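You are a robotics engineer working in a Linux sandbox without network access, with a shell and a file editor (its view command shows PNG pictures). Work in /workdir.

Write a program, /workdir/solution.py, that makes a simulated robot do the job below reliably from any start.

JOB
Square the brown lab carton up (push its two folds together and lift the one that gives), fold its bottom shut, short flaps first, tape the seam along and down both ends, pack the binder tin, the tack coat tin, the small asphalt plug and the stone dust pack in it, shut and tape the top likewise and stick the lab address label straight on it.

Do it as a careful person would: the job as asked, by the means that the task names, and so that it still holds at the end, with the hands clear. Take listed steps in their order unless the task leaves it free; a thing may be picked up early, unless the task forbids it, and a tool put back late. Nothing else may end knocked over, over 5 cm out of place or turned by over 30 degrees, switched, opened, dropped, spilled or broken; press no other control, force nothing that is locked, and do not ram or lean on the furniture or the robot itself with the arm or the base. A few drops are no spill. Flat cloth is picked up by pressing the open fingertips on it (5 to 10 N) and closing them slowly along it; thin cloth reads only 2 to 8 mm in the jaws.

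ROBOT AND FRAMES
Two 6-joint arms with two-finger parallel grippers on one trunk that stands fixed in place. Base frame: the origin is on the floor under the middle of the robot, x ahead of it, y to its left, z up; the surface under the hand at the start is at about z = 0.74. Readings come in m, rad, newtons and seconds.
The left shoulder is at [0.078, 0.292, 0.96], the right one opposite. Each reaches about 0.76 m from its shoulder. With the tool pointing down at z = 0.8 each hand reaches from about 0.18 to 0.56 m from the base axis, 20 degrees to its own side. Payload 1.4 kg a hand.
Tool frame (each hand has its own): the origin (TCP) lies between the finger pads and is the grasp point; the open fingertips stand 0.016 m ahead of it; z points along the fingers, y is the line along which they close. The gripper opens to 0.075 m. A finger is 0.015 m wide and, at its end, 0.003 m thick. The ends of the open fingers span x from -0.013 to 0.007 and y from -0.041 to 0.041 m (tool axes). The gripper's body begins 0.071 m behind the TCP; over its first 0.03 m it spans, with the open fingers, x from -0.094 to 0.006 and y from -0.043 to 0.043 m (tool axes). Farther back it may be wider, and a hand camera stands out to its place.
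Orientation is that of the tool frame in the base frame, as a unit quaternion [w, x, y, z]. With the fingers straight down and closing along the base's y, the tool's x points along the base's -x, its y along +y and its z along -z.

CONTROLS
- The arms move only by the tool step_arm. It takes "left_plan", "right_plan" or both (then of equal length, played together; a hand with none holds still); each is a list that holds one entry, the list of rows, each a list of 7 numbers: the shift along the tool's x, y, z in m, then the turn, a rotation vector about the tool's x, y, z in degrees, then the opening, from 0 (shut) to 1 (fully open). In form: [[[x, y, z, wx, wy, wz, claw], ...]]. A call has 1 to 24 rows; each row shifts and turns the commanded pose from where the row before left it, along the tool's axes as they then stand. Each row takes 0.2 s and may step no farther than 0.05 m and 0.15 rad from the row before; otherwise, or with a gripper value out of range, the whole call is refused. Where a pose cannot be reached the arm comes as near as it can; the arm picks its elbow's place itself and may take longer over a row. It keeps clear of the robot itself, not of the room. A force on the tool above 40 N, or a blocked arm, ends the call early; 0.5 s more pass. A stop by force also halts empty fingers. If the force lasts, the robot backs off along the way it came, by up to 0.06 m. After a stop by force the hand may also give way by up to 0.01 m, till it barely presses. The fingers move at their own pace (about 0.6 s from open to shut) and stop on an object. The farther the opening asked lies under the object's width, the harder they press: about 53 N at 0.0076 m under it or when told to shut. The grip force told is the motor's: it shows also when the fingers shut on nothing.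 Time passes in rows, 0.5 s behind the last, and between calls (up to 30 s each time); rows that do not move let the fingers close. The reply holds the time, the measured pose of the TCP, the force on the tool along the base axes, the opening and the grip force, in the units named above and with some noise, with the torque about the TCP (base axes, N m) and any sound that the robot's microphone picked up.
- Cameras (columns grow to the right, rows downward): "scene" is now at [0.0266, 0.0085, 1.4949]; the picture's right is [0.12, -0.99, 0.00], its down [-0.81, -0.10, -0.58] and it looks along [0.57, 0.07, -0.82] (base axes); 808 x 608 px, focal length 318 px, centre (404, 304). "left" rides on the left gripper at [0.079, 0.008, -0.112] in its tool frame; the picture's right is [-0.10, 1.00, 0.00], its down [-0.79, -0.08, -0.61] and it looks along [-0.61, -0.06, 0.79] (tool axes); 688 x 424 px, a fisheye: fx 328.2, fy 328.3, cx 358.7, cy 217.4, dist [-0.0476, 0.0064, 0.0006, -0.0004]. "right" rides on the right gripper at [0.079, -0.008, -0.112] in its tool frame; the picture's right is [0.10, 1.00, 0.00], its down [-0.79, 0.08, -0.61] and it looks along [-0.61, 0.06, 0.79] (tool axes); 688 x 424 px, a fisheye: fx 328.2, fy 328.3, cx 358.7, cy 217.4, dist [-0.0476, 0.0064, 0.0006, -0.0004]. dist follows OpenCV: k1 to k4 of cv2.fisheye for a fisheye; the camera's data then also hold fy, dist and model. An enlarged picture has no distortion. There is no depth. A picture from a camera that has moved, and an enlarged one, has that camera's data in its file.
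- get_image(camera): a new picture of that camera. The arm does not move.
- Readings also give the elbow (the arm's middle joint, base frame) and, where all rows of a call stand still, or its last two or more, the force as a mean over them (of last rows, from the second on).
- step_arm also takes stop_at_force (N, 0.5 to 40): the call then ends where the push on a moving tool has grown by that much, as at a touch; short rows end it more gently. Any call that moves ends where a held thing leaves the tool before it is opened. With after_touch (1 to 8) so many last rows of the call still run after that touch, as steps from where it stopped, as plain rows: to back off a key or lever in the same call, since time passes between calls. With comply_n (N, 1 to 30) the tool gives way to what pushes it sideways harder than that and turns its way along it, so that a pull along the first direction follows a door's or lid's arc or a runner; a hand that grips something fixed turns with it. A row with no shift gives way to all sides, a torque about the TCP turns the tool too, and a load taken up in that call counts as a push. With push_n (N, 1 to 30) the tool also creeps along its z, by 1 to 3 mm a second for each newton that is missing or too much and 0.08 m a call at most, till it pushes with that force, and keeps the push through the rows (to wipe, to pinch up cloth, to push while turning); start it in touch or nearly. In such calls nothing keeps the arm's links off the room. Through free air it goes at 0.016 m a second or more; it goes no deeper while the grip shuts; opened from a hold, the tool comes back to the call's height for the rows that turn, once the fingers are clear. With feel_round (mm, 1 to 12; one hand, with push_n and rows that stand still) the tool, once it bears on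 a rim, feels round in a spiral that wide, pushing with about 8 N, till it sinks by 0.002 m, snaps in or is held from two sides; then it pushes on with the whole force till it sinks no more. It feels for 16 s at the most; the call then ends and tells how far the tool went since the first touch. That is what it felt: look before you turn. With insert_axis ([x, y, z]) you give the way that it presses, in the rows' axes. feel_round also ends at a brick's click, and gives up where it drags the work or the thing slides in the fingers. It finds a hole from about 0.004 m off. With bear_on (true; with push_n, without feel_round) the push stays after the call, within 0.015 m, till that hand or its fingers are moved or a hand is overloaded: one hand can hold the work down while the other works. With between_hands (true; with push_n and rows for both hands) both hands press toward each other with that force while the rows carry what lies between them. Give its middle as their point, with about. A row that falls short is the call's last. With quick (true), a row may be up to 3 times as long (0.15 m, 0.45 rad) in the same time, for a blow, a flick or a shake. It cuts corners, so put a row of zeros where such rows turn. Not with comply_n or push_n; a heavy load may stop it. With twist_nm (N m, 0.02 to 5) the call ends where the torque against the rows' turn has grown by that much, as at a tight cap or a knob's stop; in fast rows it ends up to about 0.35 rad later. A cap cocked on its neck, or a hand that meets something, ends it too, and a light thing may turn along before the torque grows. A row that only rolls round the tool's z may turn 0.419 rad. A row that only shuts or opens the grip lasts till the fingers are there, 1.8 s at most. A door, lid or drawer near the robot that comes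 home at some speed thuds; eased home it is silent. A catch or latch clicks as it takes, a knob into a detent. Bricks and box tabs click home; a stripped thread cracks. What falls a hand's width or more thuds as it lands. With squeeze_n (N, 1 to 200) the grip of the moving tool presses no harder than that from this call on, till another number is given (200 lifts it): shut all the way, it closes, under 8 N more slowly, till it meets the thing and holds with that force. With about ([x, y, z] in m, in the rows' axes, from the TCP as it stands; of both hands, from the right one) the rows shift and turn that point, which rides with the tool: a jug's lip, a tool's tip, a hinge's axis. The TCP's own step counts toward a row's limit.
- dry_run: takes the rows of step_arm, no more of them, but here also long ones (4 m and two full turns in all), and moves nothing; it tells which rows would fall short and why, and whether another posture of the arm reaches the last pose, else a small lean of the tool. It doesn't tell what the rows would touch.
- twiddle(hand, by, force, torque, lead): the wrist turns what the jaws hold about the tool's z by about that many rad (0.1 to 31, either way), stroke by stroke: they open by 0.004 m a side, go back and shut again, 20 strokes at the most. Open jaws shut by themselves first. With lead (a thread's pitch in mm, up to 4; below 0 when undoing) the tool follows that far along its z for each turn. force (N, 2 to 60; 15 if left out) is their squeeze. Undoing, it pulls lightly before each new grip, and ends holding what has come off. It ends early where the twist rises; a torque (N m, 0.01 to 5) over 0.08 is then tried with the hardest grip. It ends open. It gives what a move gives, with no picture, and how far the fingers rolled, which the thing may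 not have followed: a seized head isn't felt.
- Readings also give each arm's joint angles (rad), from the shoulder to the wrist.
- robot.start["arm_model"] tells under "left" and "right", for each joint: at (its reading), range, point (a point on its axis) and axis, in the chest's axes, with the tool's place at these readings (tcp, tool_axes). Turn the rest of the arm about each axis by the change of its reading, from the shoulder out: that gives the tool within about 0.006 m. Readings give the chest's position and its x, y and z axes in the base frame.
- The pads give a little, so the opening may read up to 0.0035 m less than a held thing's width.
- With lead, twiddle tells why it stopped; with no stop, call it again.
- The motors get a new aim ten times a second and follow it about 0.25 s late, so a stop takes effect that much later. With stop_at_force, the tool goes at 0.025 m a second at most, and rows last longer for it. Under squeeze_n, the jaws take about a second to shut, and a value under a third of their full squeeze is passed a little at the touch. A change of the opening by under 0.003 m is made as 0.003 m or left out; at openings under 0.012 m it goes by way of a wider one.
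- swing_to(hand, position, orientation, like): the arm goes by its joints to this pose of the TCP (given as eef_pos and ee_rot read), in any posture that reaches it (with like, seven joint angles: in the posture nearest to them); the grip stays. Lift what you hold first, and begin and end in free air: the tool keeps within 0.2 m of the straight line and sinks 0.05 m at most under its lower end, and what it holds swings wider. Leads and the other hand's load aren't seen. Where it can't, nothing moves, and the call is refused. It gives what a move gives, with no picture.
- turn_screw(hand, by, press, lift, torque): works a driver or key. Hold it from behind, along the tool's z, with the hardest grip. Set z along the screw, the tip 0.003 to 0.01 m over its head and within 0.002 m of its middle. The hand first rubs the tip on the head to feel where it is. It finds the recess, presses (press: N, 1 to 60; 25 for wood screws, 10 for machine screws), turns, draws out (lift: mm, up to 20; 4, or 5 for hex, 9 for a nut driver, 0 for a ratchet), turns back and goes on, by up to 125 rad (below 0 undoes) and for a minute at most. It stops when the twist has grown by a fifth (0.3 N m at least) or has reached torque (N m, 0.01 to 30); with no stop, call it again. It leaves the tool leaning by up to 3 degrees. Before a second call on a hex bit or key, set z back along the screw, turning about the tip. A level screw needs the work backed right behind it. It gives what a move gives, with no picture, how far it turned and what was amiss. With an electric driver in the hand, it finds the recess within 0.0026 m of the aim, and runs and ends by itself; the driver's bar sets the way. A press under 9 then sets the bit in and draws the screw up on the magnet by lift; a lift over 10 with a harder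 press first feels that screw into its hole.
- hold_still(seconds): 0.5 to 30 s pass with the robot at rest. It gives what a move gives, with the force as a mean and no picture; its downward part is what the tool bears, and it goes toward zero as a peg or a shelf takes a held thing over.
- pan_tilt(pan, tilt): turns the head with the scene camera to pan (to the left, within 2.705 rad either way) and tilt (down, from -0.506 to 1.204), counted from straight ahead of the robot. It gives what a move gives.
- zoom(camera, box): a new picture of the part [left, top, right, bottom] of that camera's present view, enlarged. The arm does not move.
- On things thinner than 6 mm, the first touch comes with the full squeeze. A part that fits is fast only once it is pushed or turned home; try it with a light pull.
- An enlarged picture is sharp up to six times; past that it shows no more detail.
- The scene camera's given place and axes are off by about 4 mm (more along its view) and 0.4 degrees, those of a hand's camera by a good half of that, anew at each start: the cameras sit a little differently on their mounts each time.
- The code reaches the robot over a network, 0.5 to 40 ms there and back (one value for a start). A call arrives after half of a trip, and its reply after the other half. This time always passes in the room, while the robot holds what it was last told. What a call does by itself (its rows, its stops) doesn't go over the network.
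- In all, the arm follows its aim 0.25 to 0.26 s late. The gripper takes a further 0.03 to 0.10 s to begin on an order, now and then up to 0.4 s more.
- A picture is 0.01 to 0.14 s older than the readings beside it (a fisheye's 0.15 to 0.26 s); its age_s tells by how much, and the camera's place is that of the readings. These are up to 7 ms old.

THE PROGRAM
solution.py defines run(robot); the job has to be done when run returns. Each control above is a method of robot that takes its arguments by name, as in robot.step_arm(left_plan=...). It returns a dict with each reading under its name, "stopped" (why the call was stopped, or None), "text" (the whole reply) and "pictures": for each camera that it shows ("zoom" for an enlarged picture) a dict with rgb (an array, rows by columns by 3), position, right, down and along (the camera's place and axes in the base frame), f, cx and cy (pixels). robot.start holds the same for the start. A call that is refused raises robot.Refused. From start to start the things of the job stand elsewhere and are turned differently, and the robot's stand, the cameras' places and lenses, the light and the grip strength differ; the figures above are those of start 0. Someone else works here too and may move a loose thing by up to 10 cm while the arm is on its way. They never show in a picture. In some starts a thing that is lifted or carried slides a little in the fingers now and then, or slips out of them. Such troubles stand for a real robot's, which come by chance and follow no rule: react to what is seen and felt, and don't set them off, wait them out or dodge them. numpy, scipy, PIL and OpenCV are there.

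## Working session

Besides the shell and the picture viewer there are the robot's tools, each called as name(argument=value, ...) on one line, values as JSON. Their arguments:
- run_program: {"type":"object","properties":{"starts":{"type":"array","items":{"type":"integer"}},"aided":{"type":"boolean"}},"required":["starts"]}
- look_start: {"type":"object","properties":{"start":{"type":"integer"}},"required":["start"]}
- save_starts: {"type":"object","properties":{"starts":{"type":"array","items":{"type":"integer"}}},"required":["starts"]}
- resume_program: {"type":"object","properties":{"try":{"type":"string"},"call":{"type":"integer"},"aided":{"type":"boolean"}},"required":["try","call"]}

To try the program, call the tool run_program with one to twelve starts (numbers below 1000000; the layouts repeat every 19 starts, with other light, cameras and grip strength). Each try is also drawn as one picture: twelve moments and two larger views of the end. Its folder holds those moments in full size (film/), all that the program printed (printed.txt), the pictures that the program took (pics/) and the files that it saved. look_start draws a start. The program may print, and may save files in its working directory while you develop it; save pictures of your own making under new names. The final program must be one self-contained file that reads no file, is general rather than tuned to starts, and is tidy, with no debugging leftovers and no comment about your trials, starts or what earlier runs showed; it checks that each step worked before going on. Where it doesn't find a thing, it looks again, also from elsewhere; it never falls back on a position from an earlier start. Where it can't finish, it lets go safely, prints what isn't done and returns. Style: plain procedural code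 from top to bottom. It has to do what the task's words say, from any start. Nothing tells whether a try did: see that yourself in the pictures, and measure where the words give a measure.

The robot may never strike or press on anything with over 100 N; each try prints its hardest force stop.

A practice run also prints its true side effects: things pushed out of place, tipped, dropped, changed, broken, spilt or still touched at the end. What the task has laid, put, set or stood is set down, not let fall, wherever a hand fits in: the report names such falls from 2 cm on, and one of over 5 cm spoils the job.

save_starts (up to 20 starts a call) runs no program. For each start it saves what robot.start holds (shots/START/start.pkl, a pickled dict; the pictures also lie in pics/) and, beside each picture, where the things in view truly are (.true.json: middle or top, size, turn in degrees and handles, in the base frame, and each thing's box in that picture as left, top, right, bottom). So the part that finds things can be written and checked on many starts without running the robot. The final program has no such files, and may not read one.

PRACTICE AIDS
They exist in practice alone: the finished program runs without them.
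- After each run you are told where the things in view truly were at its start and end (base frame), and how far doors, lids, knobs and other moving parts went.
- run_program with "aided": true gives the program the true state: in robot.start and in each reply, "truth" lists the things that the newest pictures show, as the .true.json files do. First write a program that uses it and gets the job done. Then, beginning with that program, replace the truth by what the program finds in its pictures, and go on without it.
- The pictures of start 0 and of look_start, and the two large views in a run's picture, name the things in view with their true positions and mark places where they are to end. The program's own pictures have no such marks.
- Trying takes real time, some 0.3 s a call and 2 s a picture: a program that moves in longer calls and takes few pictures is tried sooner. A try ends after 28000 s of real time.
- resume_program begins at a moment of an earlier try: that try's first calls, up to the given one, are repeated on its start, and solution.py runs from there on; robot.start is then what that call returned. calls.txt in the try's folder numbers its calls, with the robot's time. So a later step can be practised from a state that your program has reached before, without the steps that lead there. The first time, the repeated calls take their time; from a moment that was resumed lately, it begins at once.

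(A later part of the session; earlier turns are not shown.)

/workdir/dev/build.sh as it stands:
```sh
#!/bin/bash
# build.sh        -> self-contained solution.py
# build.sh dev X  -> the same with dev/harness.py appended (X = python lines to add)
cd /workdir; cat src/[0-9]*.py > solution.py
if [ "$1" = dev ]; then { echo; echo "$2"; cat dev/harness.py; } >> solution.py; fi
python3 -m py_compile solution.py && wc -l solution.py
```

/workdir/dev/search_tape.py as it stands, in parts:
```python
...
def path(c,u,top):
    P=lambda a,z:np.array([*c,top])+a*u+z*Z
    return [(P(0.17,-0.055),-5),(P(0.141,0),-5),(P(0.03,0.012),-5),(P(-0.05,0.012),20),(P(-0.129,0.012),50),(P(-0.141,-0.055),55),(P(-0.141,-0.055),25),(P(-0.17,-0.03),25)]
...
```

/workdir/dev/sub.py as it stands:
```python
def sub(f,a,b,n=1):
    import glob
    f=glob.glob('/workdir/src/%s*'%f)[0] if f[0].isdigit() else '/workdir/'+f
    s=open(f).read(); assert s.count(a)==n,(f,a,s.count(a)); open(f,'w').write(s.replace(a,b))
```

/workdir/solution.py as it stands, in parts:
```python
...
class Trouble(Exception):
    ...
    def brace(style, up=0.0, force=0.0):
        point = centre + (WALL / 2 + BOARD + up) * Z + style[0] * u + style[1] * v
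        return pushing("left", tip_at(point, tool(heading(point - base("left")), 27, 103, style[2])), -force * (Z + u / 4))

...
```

```bash
cd /workdir; cp /tmp/src_091/10_base.py src/10_base.py; python3 - <<'E'
import sys; sys.path.insert(0,'dev')
from sub import sub
sub('75','(0.015, 14), (0, 17))','(0.015, 14), (0, 15))')
sub('75','product((brace(style, 0, 12), brace(style, 0.03)),','product((brace(style, 0, 8.8), brace(style, 0.03)),')
sub('75','[brace(style), brace(style, 0, 12)]','[brace(style), brace(style, 0, 8.8)]')
E
diff -r /tmp/src_091 src; timeout 250 python3 /tmp/mock_tw2.py -q 0 8 | grep -v "seam 7 " | cut -c1-200; dev/build.sh; grep -n "open(\|pickle\|imwrite" solution.py
```

```text
diff -r /tmp/src_091/24_room.py src/24_room.py
86c86,87
<     count = 4 * max(rows_between(*pair, 0.004, 0.013) for pair in zip(probe, probe[1:])) // 10 + 1
---
>     pace = 6 if S.held[hand] and S.held[hand].weight > 2 else 10
>     count = 4 * max(rows_between(*pair, 0.004, 0.013) for pair in zip(probe, probe[1:])) // pace + 1
diff -r /tmp/src_091/75_closing.py src/75_closing.py
129c129
<     for height, force in ((0.035, 0), (0.03, 10), (0.015, 14), (0, 17)):
---
>     for height, force in ((0.035, 0), (0.03, 10), (0.015, 14), (0, 15)):
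175c175
<         for left, right in product((brace(style, 0, 12), brace(style, 0.03)),
---
>         for left, right in product((brace(style, 0, 8.8), brace(style, 0.03)),
204c204
<     move({"left": [brace(style), brace(style, 0, 12)]}, 0.008)
---
>     move({"left": [brace(style), brace(style, 0, 8.8)]}, 0.008)
left hold_long_flaps 130 [ -0.  -0. -10.] off 0.064 twist 0.210 -> 0.210
left hold_long_flaps 130 [ -0.  -0. -14.] off 0.091 twist 0.294 -> 0.294
left hold_long_flaps 130 [ -0.  -0. -15.] off 0.099 twist 0.315 -> 0.315
right tape_seam 58 [-0. -0. -8.] off 0.087 twist 0.295 -> 0.295
right tape_seam 59 [-0.  1. -9.] off 0.097 twist 0.350 -> 0.350
left tape_seam 69 [-0.   2.2 -8.8] off 0.091 twist 0.303 -> 0.303
   choose put the binder tin down 8 
left hold_long_flaps 130 [ -0.  -0. -10.] off 0.069 twist 0.210 -> 0.210
left hold_long_flaps 130 [ -0.  -0. -14.] off 0.097 twist 0.293 -> 0.293
left hold_long_flaps 130 [ -0.  -0. -15.] off 0.105 twist 0.313 -> 0.299
right tape_seam 58 [-0. -0. -8.] off 0.087 twist 0.294 -> 0.294
right tape_seam 59 [-0.  1. -9.] off 0.097 twist 0.347 -> 0.347
left tape_seam 69 [-0.   2.2 -8.8] off 0.098 twist 0.305 -> 0.305
== 0: t=1251 calls=548 pics=120 cpu=15.8 
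left hold_long_flaps 130 [ -0.  -0. -10.] off 0.064 twist 0.210 -> 0.210
left hold_long_flaps 130 [ -0.  -0. -14.] off 0.091 twist 0.294 -> 0.294
left hold_long_flaps 130 [ -0.  -0. -15.] off 0.099 twist 0.315 -> 0.315
right tape_seam 58 [-0. -0. -8.] off 0.087 twist 0.295 -> 0.295
right tape_seam 59 [-0.  1. -9.] off 0.097 twist 0.350 -> 0.350
left tape_seam 69 [-0.   2.2 -8.8] off 0.091 twist 0.303 -> 0.303
left hold_long_flaps 130 [ -0.  -0. -10.] off 0.069 twist 0.210 -> 0.210
left hold_long_flaps 130 [ -0.  -0. -14.] off 0.097 twist 0.293 -> 0.293
left hold_long_flaps 130 [ -0.  -0. -15.] off 0.105 twist 0.313 -> 0.299
right tape_seam 58 [-0. -0. -8.] off 0.087 twist 0.294 -> 0.294
right tape_seam 59 [-0.  1. -9.] off 0.097 twist 0.347 -> 0.347
left tape_seam 69 [-0.   2.2 -8.8] off 0.098 twist 0.305 -> 0.305
right tape_seam 74 [ 0.  -6.  -0.5] off 0.040 twist 0.221 -> 0.221
   choose pinch the label 7 
== 8: t=1232 calls=538 pics=117 cpu=14.0 
{}
2270 solution.py
1523:def bend_open(carton, errors):
1576:            bend_open(carton, {hand: held[hand][0] - nominal[hand][0] for hand in SIDE})
1580:            bend_open(carton, dict.fromkeys(SIDE, np.zeros(3)))
```

run_program(starts=[190,191,192,193,194,195,196,197,198,199,200,201], aided=false)

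```text
start 190: the program ran to its end; ended at 1357 s after 782 calls; force stops 0; side effects: none; picture: runs/092_start190/film.png
truly, at the start (base frame, m): binder tin middle [0.656, -0.006, 0.758], turned -77.0 degrees; brown lab carton inside top [0.402, 0.124, 0.828], turned -85.0 degrees; tack coat tin middle [0.732, -0.351, 0.758], turned 88.0 degrees; small asphalt plug middle [0.761, -0.268, 0.759], turned -18.0 degrees; stone dust pack middle [0.672, 0.183, 0.757], turned 155.0 degrees; lab address label middle [0.392, 0.354, 0.815], turned -53.0 degrees; brown lab carton left bottom flap middle [0.353, 0.16, 0.749], turned to 0.0 degrees (shut 90.0, open 0.0); brown lab carton front bottom flap middle [0.353, 0.12, 0.742], turned to 0.0 degrees (shut 90.0, open 0.0); brown lab carton left wall middle [0.443, 0.167, 0.749], turned to 2.0 degrees (shut 90.0, open 0.0); brown lab carton back bottom flap middle [0.367, -0.05, 0.752], turned to 0.0 degrees (shut 90.0, open 0.0); label feeder middle [0.413, 0.369, 0.777], turned -53.0 degrees; brown lab carton left top flap middle [0.533, 0.175, 0.749], turned to 0.0 degrees (shut 90.0, open 0.0); brown lab carton back wall middle [0.46, -0.042, 0.752], turned to 178.0 degrees (shut 90.0, open 0.0); brown lab carton right bottom flap middle [0.374, -0.089, 0.745], turned to -0.0 degrees (shut 90.0, open 0.0); red tape gun middle [0.498, -0.247, 0.769], turned 6.0 degrees; brown lab carton front top flap middle [0.54, 0.135, 0.742], turned to 0.0 degrees (shut 90.0, open 0.0)
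truly, at the end (base frame, m): brown lab carton middle [0.458, -0.018, 0.792], turned -90.0 degrees; lab address label middle [0.325, -0.023, 0.845], turned 178.0 degrees; label feeder middle [0.413, 0.369, 0.777], turned -53.0 degrees
truly, parts that move: brown lab carton left bottom flap turns from 90 (shut) to 0 (open) degrees: 0 at the start, 0 to 154.4 on the way, 89.8 at the end; brown lab carton front bottom flap turns from 90 (shut) to 0 (open) degrees: 0 at the start, 0 to 90.4 on the way, 90 at the end; brown lab carton left wall turns from 90 (shut) to 0 (open) degrees: 2 at the start, 2 to 135 on the way, 88.7 at the end; brown lab carton back bottom flap turns from 90 (shut) to 0 (open) degrees: 0 at the start, 0 to 90.3 on the way, 90 at the end; brown lab carton left top flap turns from 90 (shut) to 0 (open) degrees: 0 at the start, 0 to 156.4 on the way, 94.6 at the end; brown lab carton back wall turns from 90 (shut) to 0 (open) degrees: 178 at the start, 45 to 178 on the way, 91.3 at the end; brown lab carton right bottom flap turns from 90 (shut) to 0 (open) degrees: -0 at the start, -0 to 143.2 on the way, 89.7 at the end; brown lab carton front top flap turns from 90 (shut) to 0 (open) degrees: 0 at the start, -1.9 to 90.5 on the way, 90.3 at the end

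start 191: the program ran to its end; ended at 793 s after 478 calls; force stops 5, the hardest at 40 N; side effects: none; picture: runs/092_start191/film.png
truly, at the start (base frame, m): binder tin middle [0.616, 0.18, 0.758], turned -126.0 degrees; brown lab carton inside top [0.365, 0.085, 0.828], turned -90.0 degrees; tack coat tin middle [0.627, -0.47, 0.758], turned 18.0 degrees; small asphalt plug middle [0.698, -0.364, 0.759], turned 2.0 degrees; stone dust pack middle [0.683, 0.318, 0.757], turned -74.0 degrees; lab address label middle [0.405, 0.33, 0.815], turned -90.0 degrees; brown lab carton left bottom flap middle [0.32, 0.125, 0.749], turned to 0.0 degrees (shut 90.0, open 0.0); brown lab carton front bottom flap middle [0.316, 0.085, 0.742], turned to 0.0 degrees (shut 90.0, open 0.0); brown lab carton left wall middle [0.41, 0.125, 0.749], turned to 2.0 degrees (shut 90.0, open 0.0); brown lab carton left top flap middle [0.5, 0.125, 0.749], turned to 0.0 degrees (shut 90.0, open 0.0); label feeder middle [0.431, 0.33, 0.777], turned -90.0 degrees; brown lab carton front top flap middle [0.504, 0.085, 0.742], turned to 0.0 degrees (shut 90.0, open 0.0); red tape gun middle [0.416, -0.321, 0.769], turned 10.0 degrees; brown lab carton back bottom flap middle [0.316, -0.085, 0.752], turned to 0.0 degrees (shut 90.0, open 0.0); brown lab carton back wall middle [0.41, -0.085, 0.752], turned to 178.0 degrees (shut 90.0, open 0.0); brown lab carton right bottom flap middle [0.32, -0.125, 0.745], turned to -0.0 degrees (shut 90.0, open 0.0)
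truly, at the end (base frame, m): brown lab carton middle [0.481, -0.122, 0.792], turned -91.0 degrees; binder tin middle [0.432, -0.123, 0.762], turned -152.0 degrees; tack coat tin middle [0.627, -0.47, 0.758], turned 18.0 degrees; small asphalt plug middle [0.698, -0.364, 0.759], turned 2.0 degrees; stone dust pack middle [0.683, 0.317, 0.757], turned -74.0 degrees; lab address label middle [0.405, 0.33, 0.815], turned -90.0 degrees; red tape gun middle [0.344, -0.625, 0.769], turned 42.0 degrees; brown lab carton right top flap middle [0.391, -0.25, 0.882], turned to 0.0 degrees (shut 90.0, open 0.0); label feeder middle [0.431, 0.33, 0.777], turned -90.0 degrees; brown lab carton right wall middle [0.391, -0.25, 0.792], turned to 87.8 degrees (shut 90.0, open 0.0); brown lab carton back top flap middle [0.308, -0.124, 0.886], turned to 0.5 degrees (shut 90.0, open 0.0)
truly, parts that move: brown lab carton left bottom flap turns from 90 (shut) to 0 (open) degrees: 0 at the start, 0 to 157 on the way, 91.2 at the end; brown lab carton front bottom flap turns from 90 (shut) to 0 (open) degrees: 0 at the start, 0 to 90.4 on the way, 90.2 at the end; brown lab carton left wall turns from 90 (shut) to 0 (open) degrees: 2 at the start, 2 to 135 on the way, 87.8 at the end; brown lab carton left top flap turns from 90 (shut) to 0 (open) degrees: 0 at the start, 0 to 2.7 on the way, 1 at the end; brown lab carton front top flap turns from 90 (shut) to 0 (open) degrees: 0 at the start, 0 to 1.3 on the way, 1 at the end; brown lab carton back bottom flap turns from 90 (shut) to 0 (open) degrees: 0 at the start, 0 to 90.3 on the way, 90 at the end; brown lab carton back wall turns from 90 (shut) to 0 (open) degrees: 178 at the start, 45 to 178 on the way, 92.2 at the end;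 brown lab carton right bottom flap turns from 90 (shut) to 0 (open) degrees: -0 at the start, -0 to 144.1 on the way, 89.9 at the end
pack: the move was stopped: stopped in row 1 (left hand): the force on the tool passed its limit at 40 N (the readings are from after the stop); the commanded pose is now the measured one
withdraw: the move was stopped: stopped in row 5 (left hand): the force on the tool passed its limit at 40 N (the readings are from after the stop); the commanded pose is now the measured one
pack: the stone dust pack is no longer where it was
pack: the stone dust pack is no longer where it was
pack: the move was stopped: stopped in row 1 (left hand): the force on the tool passed its limit at 40 N (the readings are from after the stop); the commanded pose is now the measured one
pack: the move was stopped: stopped in row 6 (left hand): the force on the tool passed its limit at 40 N (the readings are from after the stop); the commanded pose is now the measured one
pack: the move was stopped: stopped in row 1 (left hand): the force on the tool passed its limit at 40 N (the readings are from after the stop); the commanded pose is now the measured one
Not done: pack the stone dust pack; pack the tack coat tin; pack the small asphalt plug; fold its top shut; tape its top; stick the label on it; put the tape gun back

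start 192: the program ran to its end; ended at 1333 s after 750 calls; force stops 0; side effects: none; picture: runs/092_start192/film.png
truly, at the start (base frame, m): binder tin middle [0.487, 0.138, 0.758], turned 17.0 degrees; brown lab carton inside top [0.265, 0.185, 0.828], turned -90.0 degrees; tack coat tin middle [0.569, -0.209, 0.758], turned -170.0 degrees; small asphalt plug middle [0.502, 0.033, 0.759], turned -97.0 degrees; stone dust pack middle [0.525, 0.234, 0.757], turned -141.0 degrees; lab address label middle [0.305, 0.43, 0.815], turned -90.0 degrees; brown lab carton left wall middle [0.31, 0.225, 0.749], turned to 2.0 degrees (shut 90.0, open 0.0); label feeder middle [0.331, 0.43, 0.777], turned -90.0 degrees; red tape gun middle [0.316, -0.221, 0.769], turned 10.0 degrees; brown lab carton left top flap middle [0.4, 0.225, 0.749], turned to 0.0 degrees (shut 90.0, open 0.0); brown lab carton left bottom flap middle [0.22, 0.225, 0.749], turned to 0.0 degrees (shut 90.0, open 0.0); brown lab carton front top flap middle [0.404, 0.185, 0.742], turned to 0.0 degrees (shut 90.0, open 0.0); brown lab carton front bottom flap middle [0.216, 0.185, 0.742], turned to 0.0 degrees (shut 90.0, open 0.0); brown lab carton back wall middle [0.31, 0.015, 0.752], turned to 178.0 degrees (shut 90.0, open 0.0); brown lab carton back top flap middle [0.404, 0.015, 0.752], turned to 0.0 degrees (shut 90.0, open 0.0); brown lab carton back bottom flap middle [0.216, 0.015, 0.752], turned to 0.0 degrees (shut 90.0, open 0.0)
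truly, at the end (base frame, m): brown lab carton middle [0.475, 0.045, 0.793], turned -90.0 degrees; lab address label middle [0.348, 0.047, 0.845], turned -179.0 degrees; label feeder middle [0.331, 0.43, 0.777], turned -90.0 degrees; red tape gun middle [0.315, -0.221, 0.769], turned 10.0 degrees
truly, parts that move: brown lab carton left wall turns from 90 (shut) to 0 (open) degrees: 2 at the start, 2 to 135 on the way, 89.3 at the end; brown lab carton left top flap turns from 90 (shut) to 0 (open) degrees: 0 at the start, 0 to 153.4 on the way, 92.7 at the end; brown lab carton left bottom flap turns from 90 (shut) to 0 (open) degrees: 0 at the start, 0 to 152.9 on the way, 89.7 at the end; brown lab carton front top flap turns from 90 (shut) to 0 (open) degrees: 0 at the start, -0.8 to 90.4 on the way, 90.2 at the end; brown lab carton front bottom flap turns from 90 (shut) to 0 (open) degrees: 0 at the start, 0 to 90.4 on the way, 90 at the end; brown lab carton back wall turns from 90 (shut) to 0 (open) degrees: 178 at the start, 45 to 178 on the way, 90.7 at the end; brown lab carton back top flap turns from 90 (shut) to 0 (open) degrees: 0 at the start, 0 to 90.5 on the way, 90.2 at the end; brown lab carton back bottom flap turns from 90 (shut) to 0 (open) degrees: 0 at the start, 0 to 90.3 on the way, 89.9 at the end

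start 193: the program ran to its end; ended at 1307 s after 741 calls; force stops 0; side effects: none; picture: runs/092_start193/film.png
truly, at the start (base frame, m): binder tin middle [0.54, 0.124, 0.758], turned 32.0 degrees; brown lab carton inside top [0.27, 0.059, 0.828], turned -87.0 degrees; tack coat tin middle [0.613, -0.465, 0.758], turned 55.0 degrees; small asphalt plug middle [0.649, -0.342, 0.759], turned 49.0 degrees; stone dust pack middle [0.528, 0.357, 0.757], turned -125.0 degrees; lab address label middle [0.306, 0.287, 0.815], turned -82.0 degrees; red tape gun middle [0.322, -0.344, 0.769], turned 6.0 degrees; brown lab carton left wall middle [0.313, 0.101, 0.749], turned to 2.0 degrees (shut 90.0, open 0.0); label feeder middle [0.331, 0.291, 0.777], turned -82.0 degrees; brown lab carton left bottom flap middle [0.223, 0.097, 0.749], turned to 0.0 degrees (shut 90.0, open 0.0); brown lab carton left top flap middle [0.403, 0.106, 0.749], turned to 0.0 degrees (shut 90.0, open 0.0); brown lab carton front bottom flap middle [0.221, 0.056, 0.742], turned to 0.0 degrees (shut 90.0, open 0.0); brown lab carton front top flap middle [0.409, 0.066, 0.742], turned to 0.0 degrees (shut 90.0, open 0.0); brown lab carton right bottom flap middle [0.236, -0.153, 0.745], turned to -0.0 degrees (shut 90.0, open 0.0); brown lab carton back wall middle [0.324, -0.108, 0.752], turned to 178.0 degrees (shut 90.0, open 0.0); brown lab carton right wall middle [0.326, -0.149, 0.745], turned to 2.0 degrees (shut 90.0, open 0.0)
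truly, at the end (base frame, m): brown lab carton middle [0.498, -0.048, 0.793], turned -92.0 degrees; lab address label middle [0.369, -0.034, 0.845], turned 179.0 degrees; red tape gun middle [0.324, -0.347, 0.769], turned 5.0 degrees; label feeder middle [0.331, 0.291, 0.777], turned -82.0 degrees
truly, parts that move: brown lab carton left wall turns from 90 (shut) to 0 (open) degrees: 2 at the start, 2 to 135 on the way, 88.6 at the end; brown lab carton left bottom flap turns from 90 (shut) to 0 (open) degrees: 0 at the start, 0 to 151.4 on the way, 89.8 at the end; brown lab carton left top flap turns from 90 (shut) to 0 (open) degrees: 0 at the start, 0 to 153.7 on the way, 92.9 at the end; brown lab carton front bottom flap turns from 90 (shut) to 0 (open) degrees: 0 at the start, 0 to 90.3 on the way, 90 at the end; brown lab carton front top flap turns from 90 (shut) to 0 (open) degrees: 0 at the start, -3.8 to 90.4 on the way, 90.2 at the end; brown lab carton right bottom flap turns from 90 (shut) to 0 (open) degrees: -0 at the start, -0 to 143 on the way, 89.7 at the end; brown lab carton back wall turns from 90 (shut) to 0 (open) degrees: 178 at the start, 45 to 178 on the way, 91.4 at the end; brown lab carton right wall turns from 90 (shut) to 0 (open) degrees: 2 at the start, 2 to 135 on the way, 88.6 at the end

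start 194: the program ran to its end; ended at 1162 s after 697 calls; force stops 0; side effects: none; picture: runs/092_start194/film.png
truly, at the start (base frame, m): brown lab carton middle [0.41, 0.085, 0.742], turned -90.0 degrees; binder tin middle [0.669, 0.335, 0.758], turned -121.0 degrees; brown lab carton inside top [0.365, 0.085, 0.828], turned -90.0 degrees; tack coat tin middle [0.685, -0.439, 0.758], turned 27.0 degrees; small asphalt plug middle [0.619, 0.047, 0.759], turned 9.0 degrees; stone dust pack middle [0.559, 0.416, 0.757], turned -168.0 degrees; lab address label middle [0.405, 0.33, 0.815], turned -90.0 degrees; brown lab carton back bottom flap middle [0.316, -0.085, 0.752], turned to 0.0 degrees (shut 90.0, open 0.0); brown lab carton back wall middle [0.41, -0.085, 0.752], turned to 178.0 degrees (shut 90.0, open 0.0); brown lab carton front bottom flap middle [0.316, 0.085, 0.742], turned to 0.0 degrees (shut 90.0, open 0.0); brown lab carton left bottom flap middle [0.32, 0.125, 0.749], turned to 0.0 degrees (shut 90.0, open 0.0); label feeder middle [0.431, 0.33, 0.777], turned -90.0 degrees; brown lab carton back top flap middle [0.504, -0.085, 0.752], turned to 0.0 degrees (shut 90.0, open 0.0); brown lab carton left wall middle [0.41, 0.125, 0.749], turned to 2.0 degrees (shut 90.0, open 0.0); red tape gun middle [0.416, -0.321, 0.769], turned 10.0 degrees; brown lab carton front top flap middle [0.504, 0.085, 0.742], turned to 0.0 degrees (shut 90.0, open 0.0)
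truly, at the end (base frame, m): brown lab carton middle [0.478, -0.121, 0.792], turned -91.0 degrees; binder tin middle [0.428, -0.121, 0.762], turned 156.0 degrees; tack coat tin middle [0.43, -0.118, 0.798], turned 107.0 degrees; small asphalt plug middle [0.305, 0.073, 0.759], turned -38.0 degrees; lab address label middle [0.405, 0.33, 0.815], turned -90.0 degrees; red tape gun middle [0.334, -0.628, 0.769], turned 44.0 degrees; brown lab carton right top flap middle [0.389, -0.248, 0.882], turned to 0.0 degrees (shut 90.0, open 0.0); label feeder middle [0.431, 0.33, 0.777], turned -90.0 degrees; brown lab carton right wall middle [0.389, -0.248, 0.792], turned to 89.0 degrees (shut 90.0, open 0.0); brown lab carton back top flap middle [0.306, -0.121, 0.886], turned to 1.5 degrees (shut 90.0, open 0.0)
truly, parts that move: brown lab carton back bottom flap turns from 90 (shut) to 0 (open) degrees: 0 at the start, 0 to 90.3 on the way, 90 at the end; brown lab carton back wall turns from 90 (shut) to 0 (open) degrees: 178 at the start, 45 to 178 on the way, 91 at the end; brown lab carton front bottom flap turns from 90 (shut) to 0 (open) degrees: 0 at the start, 0 to 90.3 on the way, 90.1 at the end; brown lab carton left bottom flap turns from 90 (shut) to 0 (open) degrees: 0 at the start, 0 to 150.6 on the way, 89.9 at the end; brown lab carton back top flap turns from 90 (shut) to 0 (open) degrees: 0 at the start, -0.2 to 5.1 on the way, 1.5 at the end; brown lab carton left wall turns from 90 (shut) to 0 (open) degrees: 2 at the start, 2 to 135 on the way, 89 at the end; brown lab carton front top flap turns from 90 (shut) to 0 (open) degrees: 0 at the start, -2.6 to 1.3 on the way, 0.5 at the end; brown lab carton left top flap turns from 90 (shut) to 0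 (open) degrees: 0 at the start, 0 to 2.8 on the way, 1 at the end
pack: the binder tin is no longer where it was
pack: the move was stopped: stopped in row 7 (right hand): the held thing left the tool; the commanded pose is now the measured one
withdraw: the tack coat tin slipped out of the fingers
pack: the move was stopped: stopped in row 2 (right hand): the arm was blocked (hand on something outside); the commanded pose is now the measured one
pack: the small asphalt plug is no longer where it was
pack: the move was stopped: stopped in row 2 (right hand): the arm was blocked (hand on something outside); the commanded pose is now the measured one
pack: the move was stopped: stopped in row 2 (right hand): the arm was blocked (hand on something outside); the commanded pose is now the measured one
pack: the move was stopped: stopped in row 2 (right hand): the arm was blocked (hand on something outside); the commanded pose is now the measured one
pack: the move was stopped: stopped in row 2 (right hand): the arm was blocked (hand on something outside); the commanded pose is now the measured one
Not done: pack the small asphalt plug; fold its top shut; tape its top; stick the label on it; put the tape gun back

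start 195: the program ran to its end; ended at 1367 s after 777 calls; force stops 0; side effects: none; picture: runs/092_start195/film.png
truly, at the start (base frame, m): brown lab carton middle [0.31, 0.085, 0.742], turned -90.0 degrees; binder tin middle [0.556, 0.331, 0.758], turned -143.0 degrees; brown lab carton inside top [0.265, 0.085, 0.828], turned -90.0 degrees; tack coat tin middle [0.539, -0.409, 0.758], turned -17.0 degrees; small asphalt plug middle [0.524, -0.067, 0.759], turned -109.0 degrees; stone dust pack middle [0.437, 0.457, 0.757], turned 95.0 degrees; lab address label middle [0.305, 0.33, 0.815], turned -90.0 degrees; red tape gun middle [0.316, -0.321, 0.769], turned 10.0 degrees; label feeder middle [0.331, 0.33, 0.777], turned -90.0 degrees; brown lab carton right wall middle [0.31, -0.125, 0.745], turned to 2.0 degrees (shut 90.0, open 0.0); brown lab carton right bottom flap middle [0.22, -0.125, 0.745], turned to -0.0 degrees (shut 90.0, open 0.0); brown lab carton right top flap middle [0.4, -0.125, 0.745], turned to -0.0 degrees (shut 90.0, open 0.0); brown lab carton back wall middle [0.31, -0.085, 0.752], turned to 178.0 degrees (shut 90.0, open 0.0); brown lab carton back bottom flap middle [0.216, -0.085, 0.752], turned to 0.0 degrees (shut 90.0, open 0.0); brown lab carton back top flap middle [0.404, -0.085, 0.752], turned to 0.0 degrees (shut 90.0, open 0.0)
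truly, at the end (base frame, m): brown lab carton middle [0.481, -0.04, 0.792], turned -90.0 degrees; lab address label middle [0.348, -0.038, 0.845], turned 176.0 degrees; label feeder middle [0.331, 0.33, 0.777], turned -90.0 degrees; red tape gun middle [0.316, -0.324, 0.769], turned 11.0 degrees
truly, parts that move: brown lab carton right wall turns from 90 (shut) to 0 (open) degrees: 2 at the start, 2 to 135 on the way, 90.4 at the end; brown lab carton right bottom flap turns from 90 (shut) to 0 (open) degrees: -0 at the start, -0 to 144.3 on the way, 89.7 at the end; brown lab carton right top flap turns from 90 (shut) to 0 (open) degrees: -0 at the start, -0 to 145.5 on the way, 90.1 at the end; brown lab carton back wall turns from 90 (shut) to 0 (open) degrees: 178 at the start, 45 to 178 on the way, 89.6 at the end; brown lab carton back bottom flap turns from 90 (shut) to 0 (open) degrees: 0 at the start, 0 to 90.4 on the way, 89.9 at the end; brown lab carton back top flap turns from 90 (shut) to 0 (open) degrees: 0 at the start, -2.4 to 90.5 on the way, 90.3 at the end; brown lab carton front top flap turns from 90 (shut) to 0 (open) degrees: 0 at the start, -3.5 to 90.5 on the way, 90.3 at the end; brown lab carton left top flap turns from 90 (shut) to 0 (open) degrees: 0 at the start, 0 to 153.1 on the way, 92.7 at the end
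fold_flaps: the move was stopped: stopped in row 2 (left hand): the arm was blocked; the commanded pose is now the measured one
pack: the binder tin is no longer where it was
pack: the move was stopped: stopped in row 7 (left hand): the held thing left the tool; the commanded pose is now the measured one
withdraw: the stone dust pack slipped out of the fingers

start 196: the program ran to its end; ended at 1072 s after 672 calls; force stops 0; side effects: small asphalt plug was let fall 4 cm into its place; picture: runs/092_start196/film.png
truly, at the start (base frame, m): brown lab carton middle [0.468, 0.139, 0.742], turned -63.0 degrees; binder tin middle [0.634, 0.363, 0.758], turned -71.0 degrees; brown lab carton inside top [0.428, 0.118, 0.828], turned -63.0 degrees; tack coat tin middle [0.758, -0.34, 0.758], turned -39.0 degrees; small asphalt plug middle [0.664, 0.184, 0.759], turned 172.0 degrees; stone dust pack middle [0.536, 0.384, 0.757], turned -13.0 degrees; lab address label middle [0.39, 0.436, 0.815], turned -88.0 degrees; label feeder middle [0.416, 0.437, 0.777], turned -88.0 degrees; brown lab carton front bottom flap middle [0.384, 0.096, 0.742], turned to 0.0 degrees (shut 90.0, open 0.0); brown lab carton left bottom flap middle [0.369, 0.133, 0.749], turned to 0.0 degrees (shut 90.0, open 0.0); brown lab carton left wall middle [0.449, 0.174, 0.749], turned to 2.0 degrees (shut 90.0, open 0.0); brown lab carton back bottom flap middle [0.462, -0.055, 0.752], turned to 0.0 degrees (shut 90.0, open 0.0); brown lab carton left top flap middle [0.529, 0.216, 0.749], turned to 0.0 degrees (shut 90.0, open 0.0); brown lab carton front top flap middle [0.551, 0.182, 0.742], turned to 0.0 degrees (shut 90.0, open 0.0); brown lab carton back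 wall middle [0.546, -0.012, 0.752], turned to 178.0 degrees (shut 90.0, open 0.0); red tape gun middle [0.498, -0.233, 0.769], turned 9.0 degrees
truly, at the end (base frame, m): brown lab carton middle [0.493, -0.2, 0.792], turned -90.0 degrees; binder tin middle [0.446, -0.203, 0.762], turned 12.0 degrees; tack coat tin middle [0.442, -0.199, 0.798], turned 58.0 degrees; small asphalt plug middle [0.364, -0.129, 0.766], turned -146.0 degrees; stone dust pack middle [0.376, -0.204, 0.76], turned -89.0 degrees; lab address label middle [0.39, 0.436, 0.815], turned -88.0 degrees; red tape gun middle [0.357, -0.551, 0.769], turned 67.0 degrees; brown lab carton right top flap middle [0.406, -0.328, 0.882], turned to -0.0 degrees (shut 90.0, open 0.0); label feeder middle [0.416, 0.437, 0.777], turned -88.0 degrees; brown lab carton back top flap middle [0.318, -0.203, 0.886], turned to -1.5 degrees (shut 90.0, open 0.0); brown lab carton right wall middle [0.405, -0.328, 0.792], turned to 88.5 degrees (shut 90.0, open 0.0); brown lab carton back wall middle [0.32, -0.203, 0.792], turned to 91.5 degrees (shut 90.0, open 0.0); brown lab carton right bottom flap middle [0.405, -0.285, 0.745], turned to 89.8 degrees (shut 90.0, open 0.0)
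truly, parts that move: brown lab carton front bottom flap turns from 90 (shut) to 0 (open) degrees: 0 at the start, 0 to 90.4 on the way, 90.1 at the end; brown lab carton left bottom flap turns from 90 (shut) to 0 (open) degrees: 0 at the start, 0 to 152.7 on the way, 89.8 at the end; brown lab carton left wall turns from 90 (shut) to 0 (open) degrees: 2 at the start, 2 to 135 on the way, 88.5 at the end; brown lab carton back bottom flap turns from 90 (shut) to 0 (open) degrees: 0 at the start, 0 to 90.3 on the way, 90 at the end; brown lab carton left top flap turns from 90 (shut) to 0 (open) degrees: 0 at the start, -64.8 to 2.6 on the way, -35.7 at the end; brown lab carton front top flap turns from 90 (shut) to 0 (open) degrees: 0 at the start, -0.7 to 1.1 on the way, 0.6 at the end; brown lab carton back wall turns from 90 (shut) to 0 (open) degrees: 178 at the start, 45 to 178 on the way, 91.5 at the end; brown lab carton back top flap turns from 90 (shut) to 0 (open) degrees: 0 at the start, -2.1 to 2.2 on the way, -1.5 at the end
pack: the stone dust pack is no longer where it was
pack: the stone dust pack is no longer where it was
pack: the stone dust pack is no longer where it was
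pack: the stone dust pack is no longer where it was
pack: the carton has moved under the hand
pack: there is no room to carry the carton
pack: there is no room to carry the carton
pack: there is no room to carry the carton
pack: there is no room to carry the carton
pack: there is no room to carry the carton
Not done: pack the small asphalt plug; fold its top shut; tape its top; stick the label on it; put the tape gun back

start 197: the program ran to its end; ended at 1275 s after 756 calls; force stops 0; side effects: none; picture: runs/092_start197/film.png
truly, at the start (base frame, m): brown lab carton middle [0.359, 0.018, 0.742], turned -74.0 degrees; binder tin middle [0.655, 0.188, 0.758], turned -65.0 degrees; brown lab carton inside top [0.316, 0.006, 0.828], turned -74.0 degrees; tack coat tin middle [0.535, -0.553, 0.758], turned 60.0 degrees; small asphalt plug middle [0.681, -0.452, 0.759], turned 163.0 degrees; stone dust pack middle [0.707, 0.271, 0.757], turned 6.0 degrees; lab address label middle [0.426, 0.268, 0.815], turned -97.0 degrees; red tape gun middle [0.426, -0.363, 0.769], turned 9.0 degrees; label feeder middle [0.451, 0.265, 0.777], turned -97.0 degrees; brown lab carton right bottom flap middle [0.33, -0.209, 0.745], turned to -0.0 degrees (shut 90.0, open 0.0); brown lab carton back bottom flap middle [0.315, -0.171, 0.752], turned to 0.0 degrees (shut 90.0, open 0.0); brown lab carton back wall middle [0.406, -0.146, 0.752], turned to 178.0 degrees (shut 90.0, open 0.0)
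truly, at the end (base frame, m): brown lab carton middle [0.475, -0.019, 0.792], turned -90.0 degrees; lab address label middle [0.345, -0.023, 0.845], turned 180.0 degrees; red tape gun middle [0.429, -0.365, 0.769], turned 9.0 degrees
truly, parts that move: brown lab carton right bottom flap turns from 90 (shut) to 0 (open) degrees: -0 at the start, -0 to 143.4 on the way, 89.7 at the end; brown lab carton back bottom flap turns from 90 (shut) to 0 (open) degrees: 0 at the start, 0 to 90.3 on the way, 90 at the end; brown lab carton back wall turns from 90 (shut) to 0 (open) degrees: 178 at the start, 49.8 to 178 on the way, 91.9 at the end; brown lab carton left top flap turns from 90 (shut) to 0 (open) degrees: 0 at the start, 0 to 153.9 on the way, 93 at the end; brown lab carton front top flap turns from 90 (shut) to 0 (open) degrees: 0 at the start, -1 to 90.4 on the way, 90.2 at the end; brown lab carton back top flap turns from 90 (shut) to 0 (open) degrees: 0 at the start, 0 to 90.3 on the way, 90.2 at the end; brown lab carton left wall turns from 90 (shut) to 0 (open) degrees: 2 at the start, 2 to 130.2 on the way, 88.1 at the end; brown lab carton right top flap turns from 90 (shut) to 0 (open) degrees: -0 at the start, -0 to 144.1 on the way, 89.9 at the end
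pack: the tack coat tin is no longer where it was

start 198: the program ran to its end; ended at 1374 s after 793 calls; force stops 0; side effects: none; picture: runs/092_start198/film.png
truly, at the start (base frame, m): brown lab carton middle [0.309, 0.019, 0.742], turned -68.0 degrees; binder tin middle [0.521, 0.065, 0.758], turned 112.0 degrees; brown lab carton inside top [0.268, 0.002, 0.828], turned -68.0 degrees; tack coat tin middle [0.735, -0.369, 0.758], turned -139.0 degrees; small asphalt plug middle [0.556, -0.046, 0.759], turned 47.0 degrees; stone dust pack middle [0.498, 0.401, 0.757], turned -98.0 degrees; lab address label middle [0.254, 0.316, 0.815], turned -107.0 degrees; brown lab carton left wall middle [0.294, 0.056, 0.749], turned to 2.0 degrees (shut 90.0, open 0.0); brown lab carton left top flap middle [0.377, 0.09, 0.749], turned to 0.0 degrees (shut 90.0, open 0.0); brown lab carton back bottom flap middle [0.286, -0.174, 0.752], turned to 0.0 degrees (shut 90.0, open 0.0); brown lab carton back wall middle [0.373, -0.138, 0.752], turned to 178.0 degrees (shut 90.0, open 0.0); brown lab carton front top flap middle [0.396, 0.054, 0.742], turned to 0.0 degrees (shut 90.0, open 0.0); label feeder middle [0.279, 0.309, 0.777], turned -107.0 degrees; brown lab carton left bottom flap middle [0.211, 0.023, 0.749], turned to 0.0 degrees (shut 90.0, open 0.0); brown lab carton front bottom flap middle [0.222, -0.016, 0.742], turned to 0.0 degrees (shut 90.0, open 0.0); brown lab carton back top flap middle [0.46, -0.103, 0.752], turned to 0.0 degrees (shut 90.0, open 0.0)
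truly, at the end (base frame, m): brown lab carton middle [0.471, -0.042, 0.792], turned -90.0 degrees; lab address label middle [0.34, -0.026, 0.845], turned -180.0 degrees; label feeder middle [0.279, 0.309, 0.777], turned -107.0 degrees; red tape gun middle [0.421, -0.351, 0.769], turned 4.0 degrees
truly, parts that move: brown lab carton left wall turns from 90 (shut) to 0 (open) degrees: 2 at the start, 2 to 135 on the way, 90 at the end; brown lab carton left top flap turns from 90 (shut) to 0 (open) degrees: 0 at the start, 0 to 153.6 on the way, 92.8 at the end; brown lab carton back bottom flap turns from 90 (shut) to 0 (open) degrees: 0 at the start, 0 to 90.4 on the way, 89.9 at the end; brown lab carton back wall turns from 90 (shut) to 0 (open) degrees: 178 at the start, 45 to 178 on the way, 90 at the end; brown lab carton front top flap turns from 90 (shut) to 0 (open) degrees: 0 at the start, -0.8 to 90.4 on the way, 90.2 at the end; brown lab carton left bottom flap turns from 90 (shut) to 0 (open) degrees: 0 at the start, 0 to 151.8 on the way, 89.7 at the end; brown lab carton front bottom flap turns from 90 (shut) to 0 (open) degrees: 0 at the start, 0 to 90.3 on the way, 90 at the end; brown lab carton back top flap turns from 90 (shut) to 0 (open) degrees: 0 at the start, -0.1 to 90.5 on the way, 90.2 at the end
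stick_label: the label stayed on its feeder

start 199: the program ran to its end; ended at 1242 s after 722 calls; force stops 0; side effects: none; picture: runs/092_start199/film.png
truly, at the start (base frame, m): binder tin middle [0.692, 0.063, 0.758], turned -178.0 degrees; brown lab carton inside top [0.415, 0.135, 0.828], turned -90.0 degrees; tack coat tin middle [0.658, -0.103, 0.758], turned 163.0 degrees; small asphalt plug middle [0.718, -0.337, 0.759], turned -10.0 degrees; stone dust pack middle [0.635, 0.306, 0.757], turned -151.0 degrees; lab address label middle [0.455, 0.38, 0.815], turned -90.0 degrees; brown lab carton back bottom flap middle [0.366, -0.035, 0.752], turned to 0.0 degrees (shut 90.0, open 0.0); brown lab carton left bottom flap middle [0.37, 0.175, 0.749], turned to 0.0 degrees (shut 90.0, open 0.0); brown lab carton front bottom flap middle [0.366, 0.135, 0.742], turned to 0.0 degrees (shut 90.0, open 0.0); brown lab carton left wall middle [0.46, 0.175, 0.749], turned to 2.0 degrees (shut 90.0, open 0.0); brown lab carton back wall middle [0.46, -0.035, 0.752], turned to 178.0 degrees (shut 90.0, open 0.0); label feeder middle [0.481, 0.38, 0.777], turned -90.0 degrees; brown lab carton left top flap middle [0.55, 0.175, 0.749], turned to 0.0 degrees (shut 90.0, open 0.0); brown lab carton front top flap middle [0.554, 0.135, 0.742], turned to 0.0 degrees (shut 90.0, open 0.0); brown lab carton back top flap middle [0.554, -0.035, 0.752], turned to 0.0 degrees (shut 90.0, open 0.0); red tape gun middle [0.466, -0.271, 0.769], turned 10.0 degrees
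truly, at the end (base frame, m): brown lab carton middle [0.484, -0.024, 0.792], turned -92.0 degrees; lab address label middle [0.357, -0.022, 0.845], turned 179.0 degrees; label feeder middle [0.481, 0.38, 0.777], turned -90.0 degrees
truly, parts that move: brown lab carton back bottom flap turns from 90 (shut) to 0 (open) degrees: 0 at the start, 0 to 90.3 on the way, 90 at the end; brown lab carton left bottom flap turns from 90 (shut) to 0 (open) degrees: 0 at the start, 0 to 156.3 on the way, 90.7 at the end; brown lab carton front bottom flap turns from 90 (shut) to 0 (open) degrees: 0 at the start, 0 to 90.4 on the way, 90 at the end; brown lab carton left wall turns from 90 (shut) to 0 (open) degrees: 2 at the start, 2 to 130 on the way, 88.1 at the end; brown lab carton back wall turns from 90 (shut) to 0 (open) degrees: 178 at the start, 50 to 178 on the way, 91.9 at the end; brown lab carton left top flap turns from 90 (shut) to 0 (open) degrees: 0 at the start, 0 to 159.1 on the way, 95.9 at the end; brown lab carton front top flap turns from 90 (shut) to 0 (open) degrees: 0 at the start, -3 to 90.5 on the way, 90.3 at the end; brown lab carton back top flap turns from 90 (shut) to 0 (open) degrees: 0 at the start, 0 to 90.3 on the way, 90 at the end

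start 200: the program ran to its end; ended at 1382 s after 793 calls; force stops 0; side effects: none; picture: runs/092_start200/film.png
truly, at the start (base frame, m): binder tin middle [0.347, 0.547, 0.758], turned -78.0 degrees; brown lab carton inside top [0.283, 0.208, 0.828], turned -90.0 degrees; tack coat tin middle [0.656, -0.29, 0.758], turned 117.0 degrees; small asphalt plug middle [0.56, -0.188, 0.759], turned -101.0 degrees; stone dust pack middle [0.513, 0.344, 0.757], turned -96.0 degrees; lab address label middle [0.294, 0.417, 0.815], turned -88.0 degrees; brown lab carton back bottom flap middle [0.235, 0.038, 0.752], turned to 0.0 degrees (shut 90.0, open 0.0); brown lab carton back wall middle [0.329, 0.039, 0.752], turned to 178.0 degrees (shut 90.0, open 0.0); label feeder middle [0.32, 0.418, 0.777], turned -88.0 degrees; brown lab carton left wall middle [0.328, 0.249, 0.749], turned to 2.0 degrees (shut 90.0, open 0.0); brown lab carton left bottom flap middle [0.238, 0.248, 0.749], turned to 0.0 degrees (shut 90.0, open 0.0); brown lab carton back top flap middle [0.423, 0.039, 0.752], turned to 0.0 degrees (shut 90.0, open 0.0); brown lab carton left top flap middle [0.418, 0.249, 0.749], turned to 0.0 degrees (shut 90.0, open 0.0); brown lab carton front bottom flap middle [0.234, 0.208, 0.742], turned to 0.0 degrees (shut 90.0, open 0.0); brown lab carton front top flap middle [0.422, 0.209, 0.742], turned to 0.0 degrees (shut 90.0, open 0.0); red tape gun middle [0.321, -0.225, 0.769], turned 2.0 degrees
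truly, at the end (base frame, m): brown lab carton middle [0.485, 0.034, 0.793], turned -92.0 degrees; lab address label middle [0.361, 0.04, 0.845], turned 180.0 degrees; label feeder middle [0.32, 0.418, 0.777], turned -88.0 degrees; red tape gun middle [0.323, -0.221, 0.769], turned 4.0 degrees
truly, parts that move: brown lab carton back bottom flap turns from 90 (shut) to 0 (open) degrees: 0 at the start, 0 to 90.3 on the way, 89.9 at the end; brown lab carton back wall turns from 90 (shut) to 0 (open) degrees: 178 at the start, 45 to 178 on the way, 90.7 at the end; brown lab carton left wall turns from 90 (shut) to 0 (open) degrees: 2 at the start, 2 to 135 on the way, 89.3 at the end; brown lab carton left bottom flap turns from 90 (shut) to 0 (open) degrees: 0 at the start, 0 to 150.1 on the way, 89.7 at the end; brown lab carton back top flap turns from 90 (shut) to 0 (open) degrees: 0 at the start, 0 to 90.5 on the way, 90.2 at the end; brown lab carton left top flap turns from 90 (shut) to 0 (open) degrees: 0 at the start, 0 to 153.6 on the way, 92.9 at the end; brown lab carton front bottom flap turns from 90 (shut) to 0 (open) degrees: 0 at the start, 0 to 90.3 on the way, 90 at the end; brown lab carton front top flap turns from 90 (shut) to 0 (open) degrees: 0 at the start, -1.7 to 90.4 on the way, 90.2 at the end
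pack: the binder tin is no longer where it was

start 201: the program ran to its end; ended at 1695 s after 927 calls; force stops 0; side effects: none; picture: runs/092_start201/film.png
truly, at the start (base frame, m): binder tin middle [0.319, 0.402, 0.758], turned 87.0 degrees; brown lab carton inside top [0.379, 0.201, 0.828], turned -111.0 degrees; tack coat tin middle [0.723, -0.347, 0.758], turned -122.0 degrees; small asphalt plug middle [0.7, -0.252, 0.759], turned 38.0 degrees; stone dust pack middle [0.633, 0.569, 0.757], turned 8.0 degrees; lab address label middle [0.429, 0.453, 0.815], turned -57.0 degrees; brown lab carton right bottom flap middle [0.262, 0.02, 0.745], turned to -0.0 degrees (shut 90.0, open 0.0); brown lab carton back bottom flap middle [0.273, 0.059, 0.752], turned to 0.0 degrees (shut 90.0, open 0.0); brown lab carton back wall middle [0.361, 0.026, 0.752], turned to 178.0 degrees (shut 90.0, open 0.0); brown lab carton back top flap middle [0.448, -0.007, 0.752], turned to 0.0 degrees (shut 90.0, open 0.0); red tape gun middle [0.407, -0.206, 0.769], turned 10.0 degrees; brown lab carton front bottom flap middle [0.333, 0.218, 0.742], turned to 0.0 degrees (shut 90.0, open 0.0); brown lab carton left bottom flap middle [0.351, 0.254, 0.749], turned to 0.0 degrees (shut 90.0, open 0.0); brown lab carton left wall middle [0.435, 0.223, 0.749], turned to 2.0 degrees (shut 90.0, open 0.0); brown lab carton front top flap middle [0.509, 0.152, 0.742], turned to 0.0 degrees (shut 90.0, open 0.0); label feeder middle [0.451, 0.467, 0.777], turned -57.0 degrees
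truly, at the end (base frame, m): brown lab carton middle [0.477, 0.056, 0.793], turned -90.0 degrees; lab address label middle [0.347, 0.057, 0.845], turned -180.0 degrees; label feeder middle [0.451, 0.467, 0.777], turned -57.0 degrees
truly, parts that move: brown lab carton right bottom flap turns from 90 (shut) to 0 (open) degrees: -0 at the start, -0 to 141.1 on the way, 89.7 at the end; brown lab carton back bottom flap turns from 90 (shut) to 0 (open) degrees: 0 at the start, 0 to 90.3 on the way, 89.9 at the end; brown lab carton back wall turns from 90 (shut) to 0 (open) degrees: 178 at the start, 45 to 178 on the way, 90.3 at the end; brown lab carton back top flap turns from 90 (shut) to 0 (open) degrees: 0 at the start, -1.6 to 90.4 on the way, 90 at the end; brown lab carton front bottom flap turns from 90 (shut) to 0 (open) degrees: 0 at the start, 0 to 90.3 on the way, 90 at the end; brown lab carton left bottom flap turns from 90 (shut) to 0 (open) degrees: 0 at the start, 0 to 149.4 on the way, 89.7 at the end; brown lab carton left wall turns from 90 (shut) to 0 (open) degrees: 2 at the start, 2 to 135 on the way, 89.7 at the end; brown lab carton front top flap turns from 90 (shut) to 0 (open) degrees: 0 at the start, -2.5 to 90.4 on the way, 90.2 at the end
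tape_seam: the tape does not run down the left end
tape_seam: the tape does not run down the left end
```

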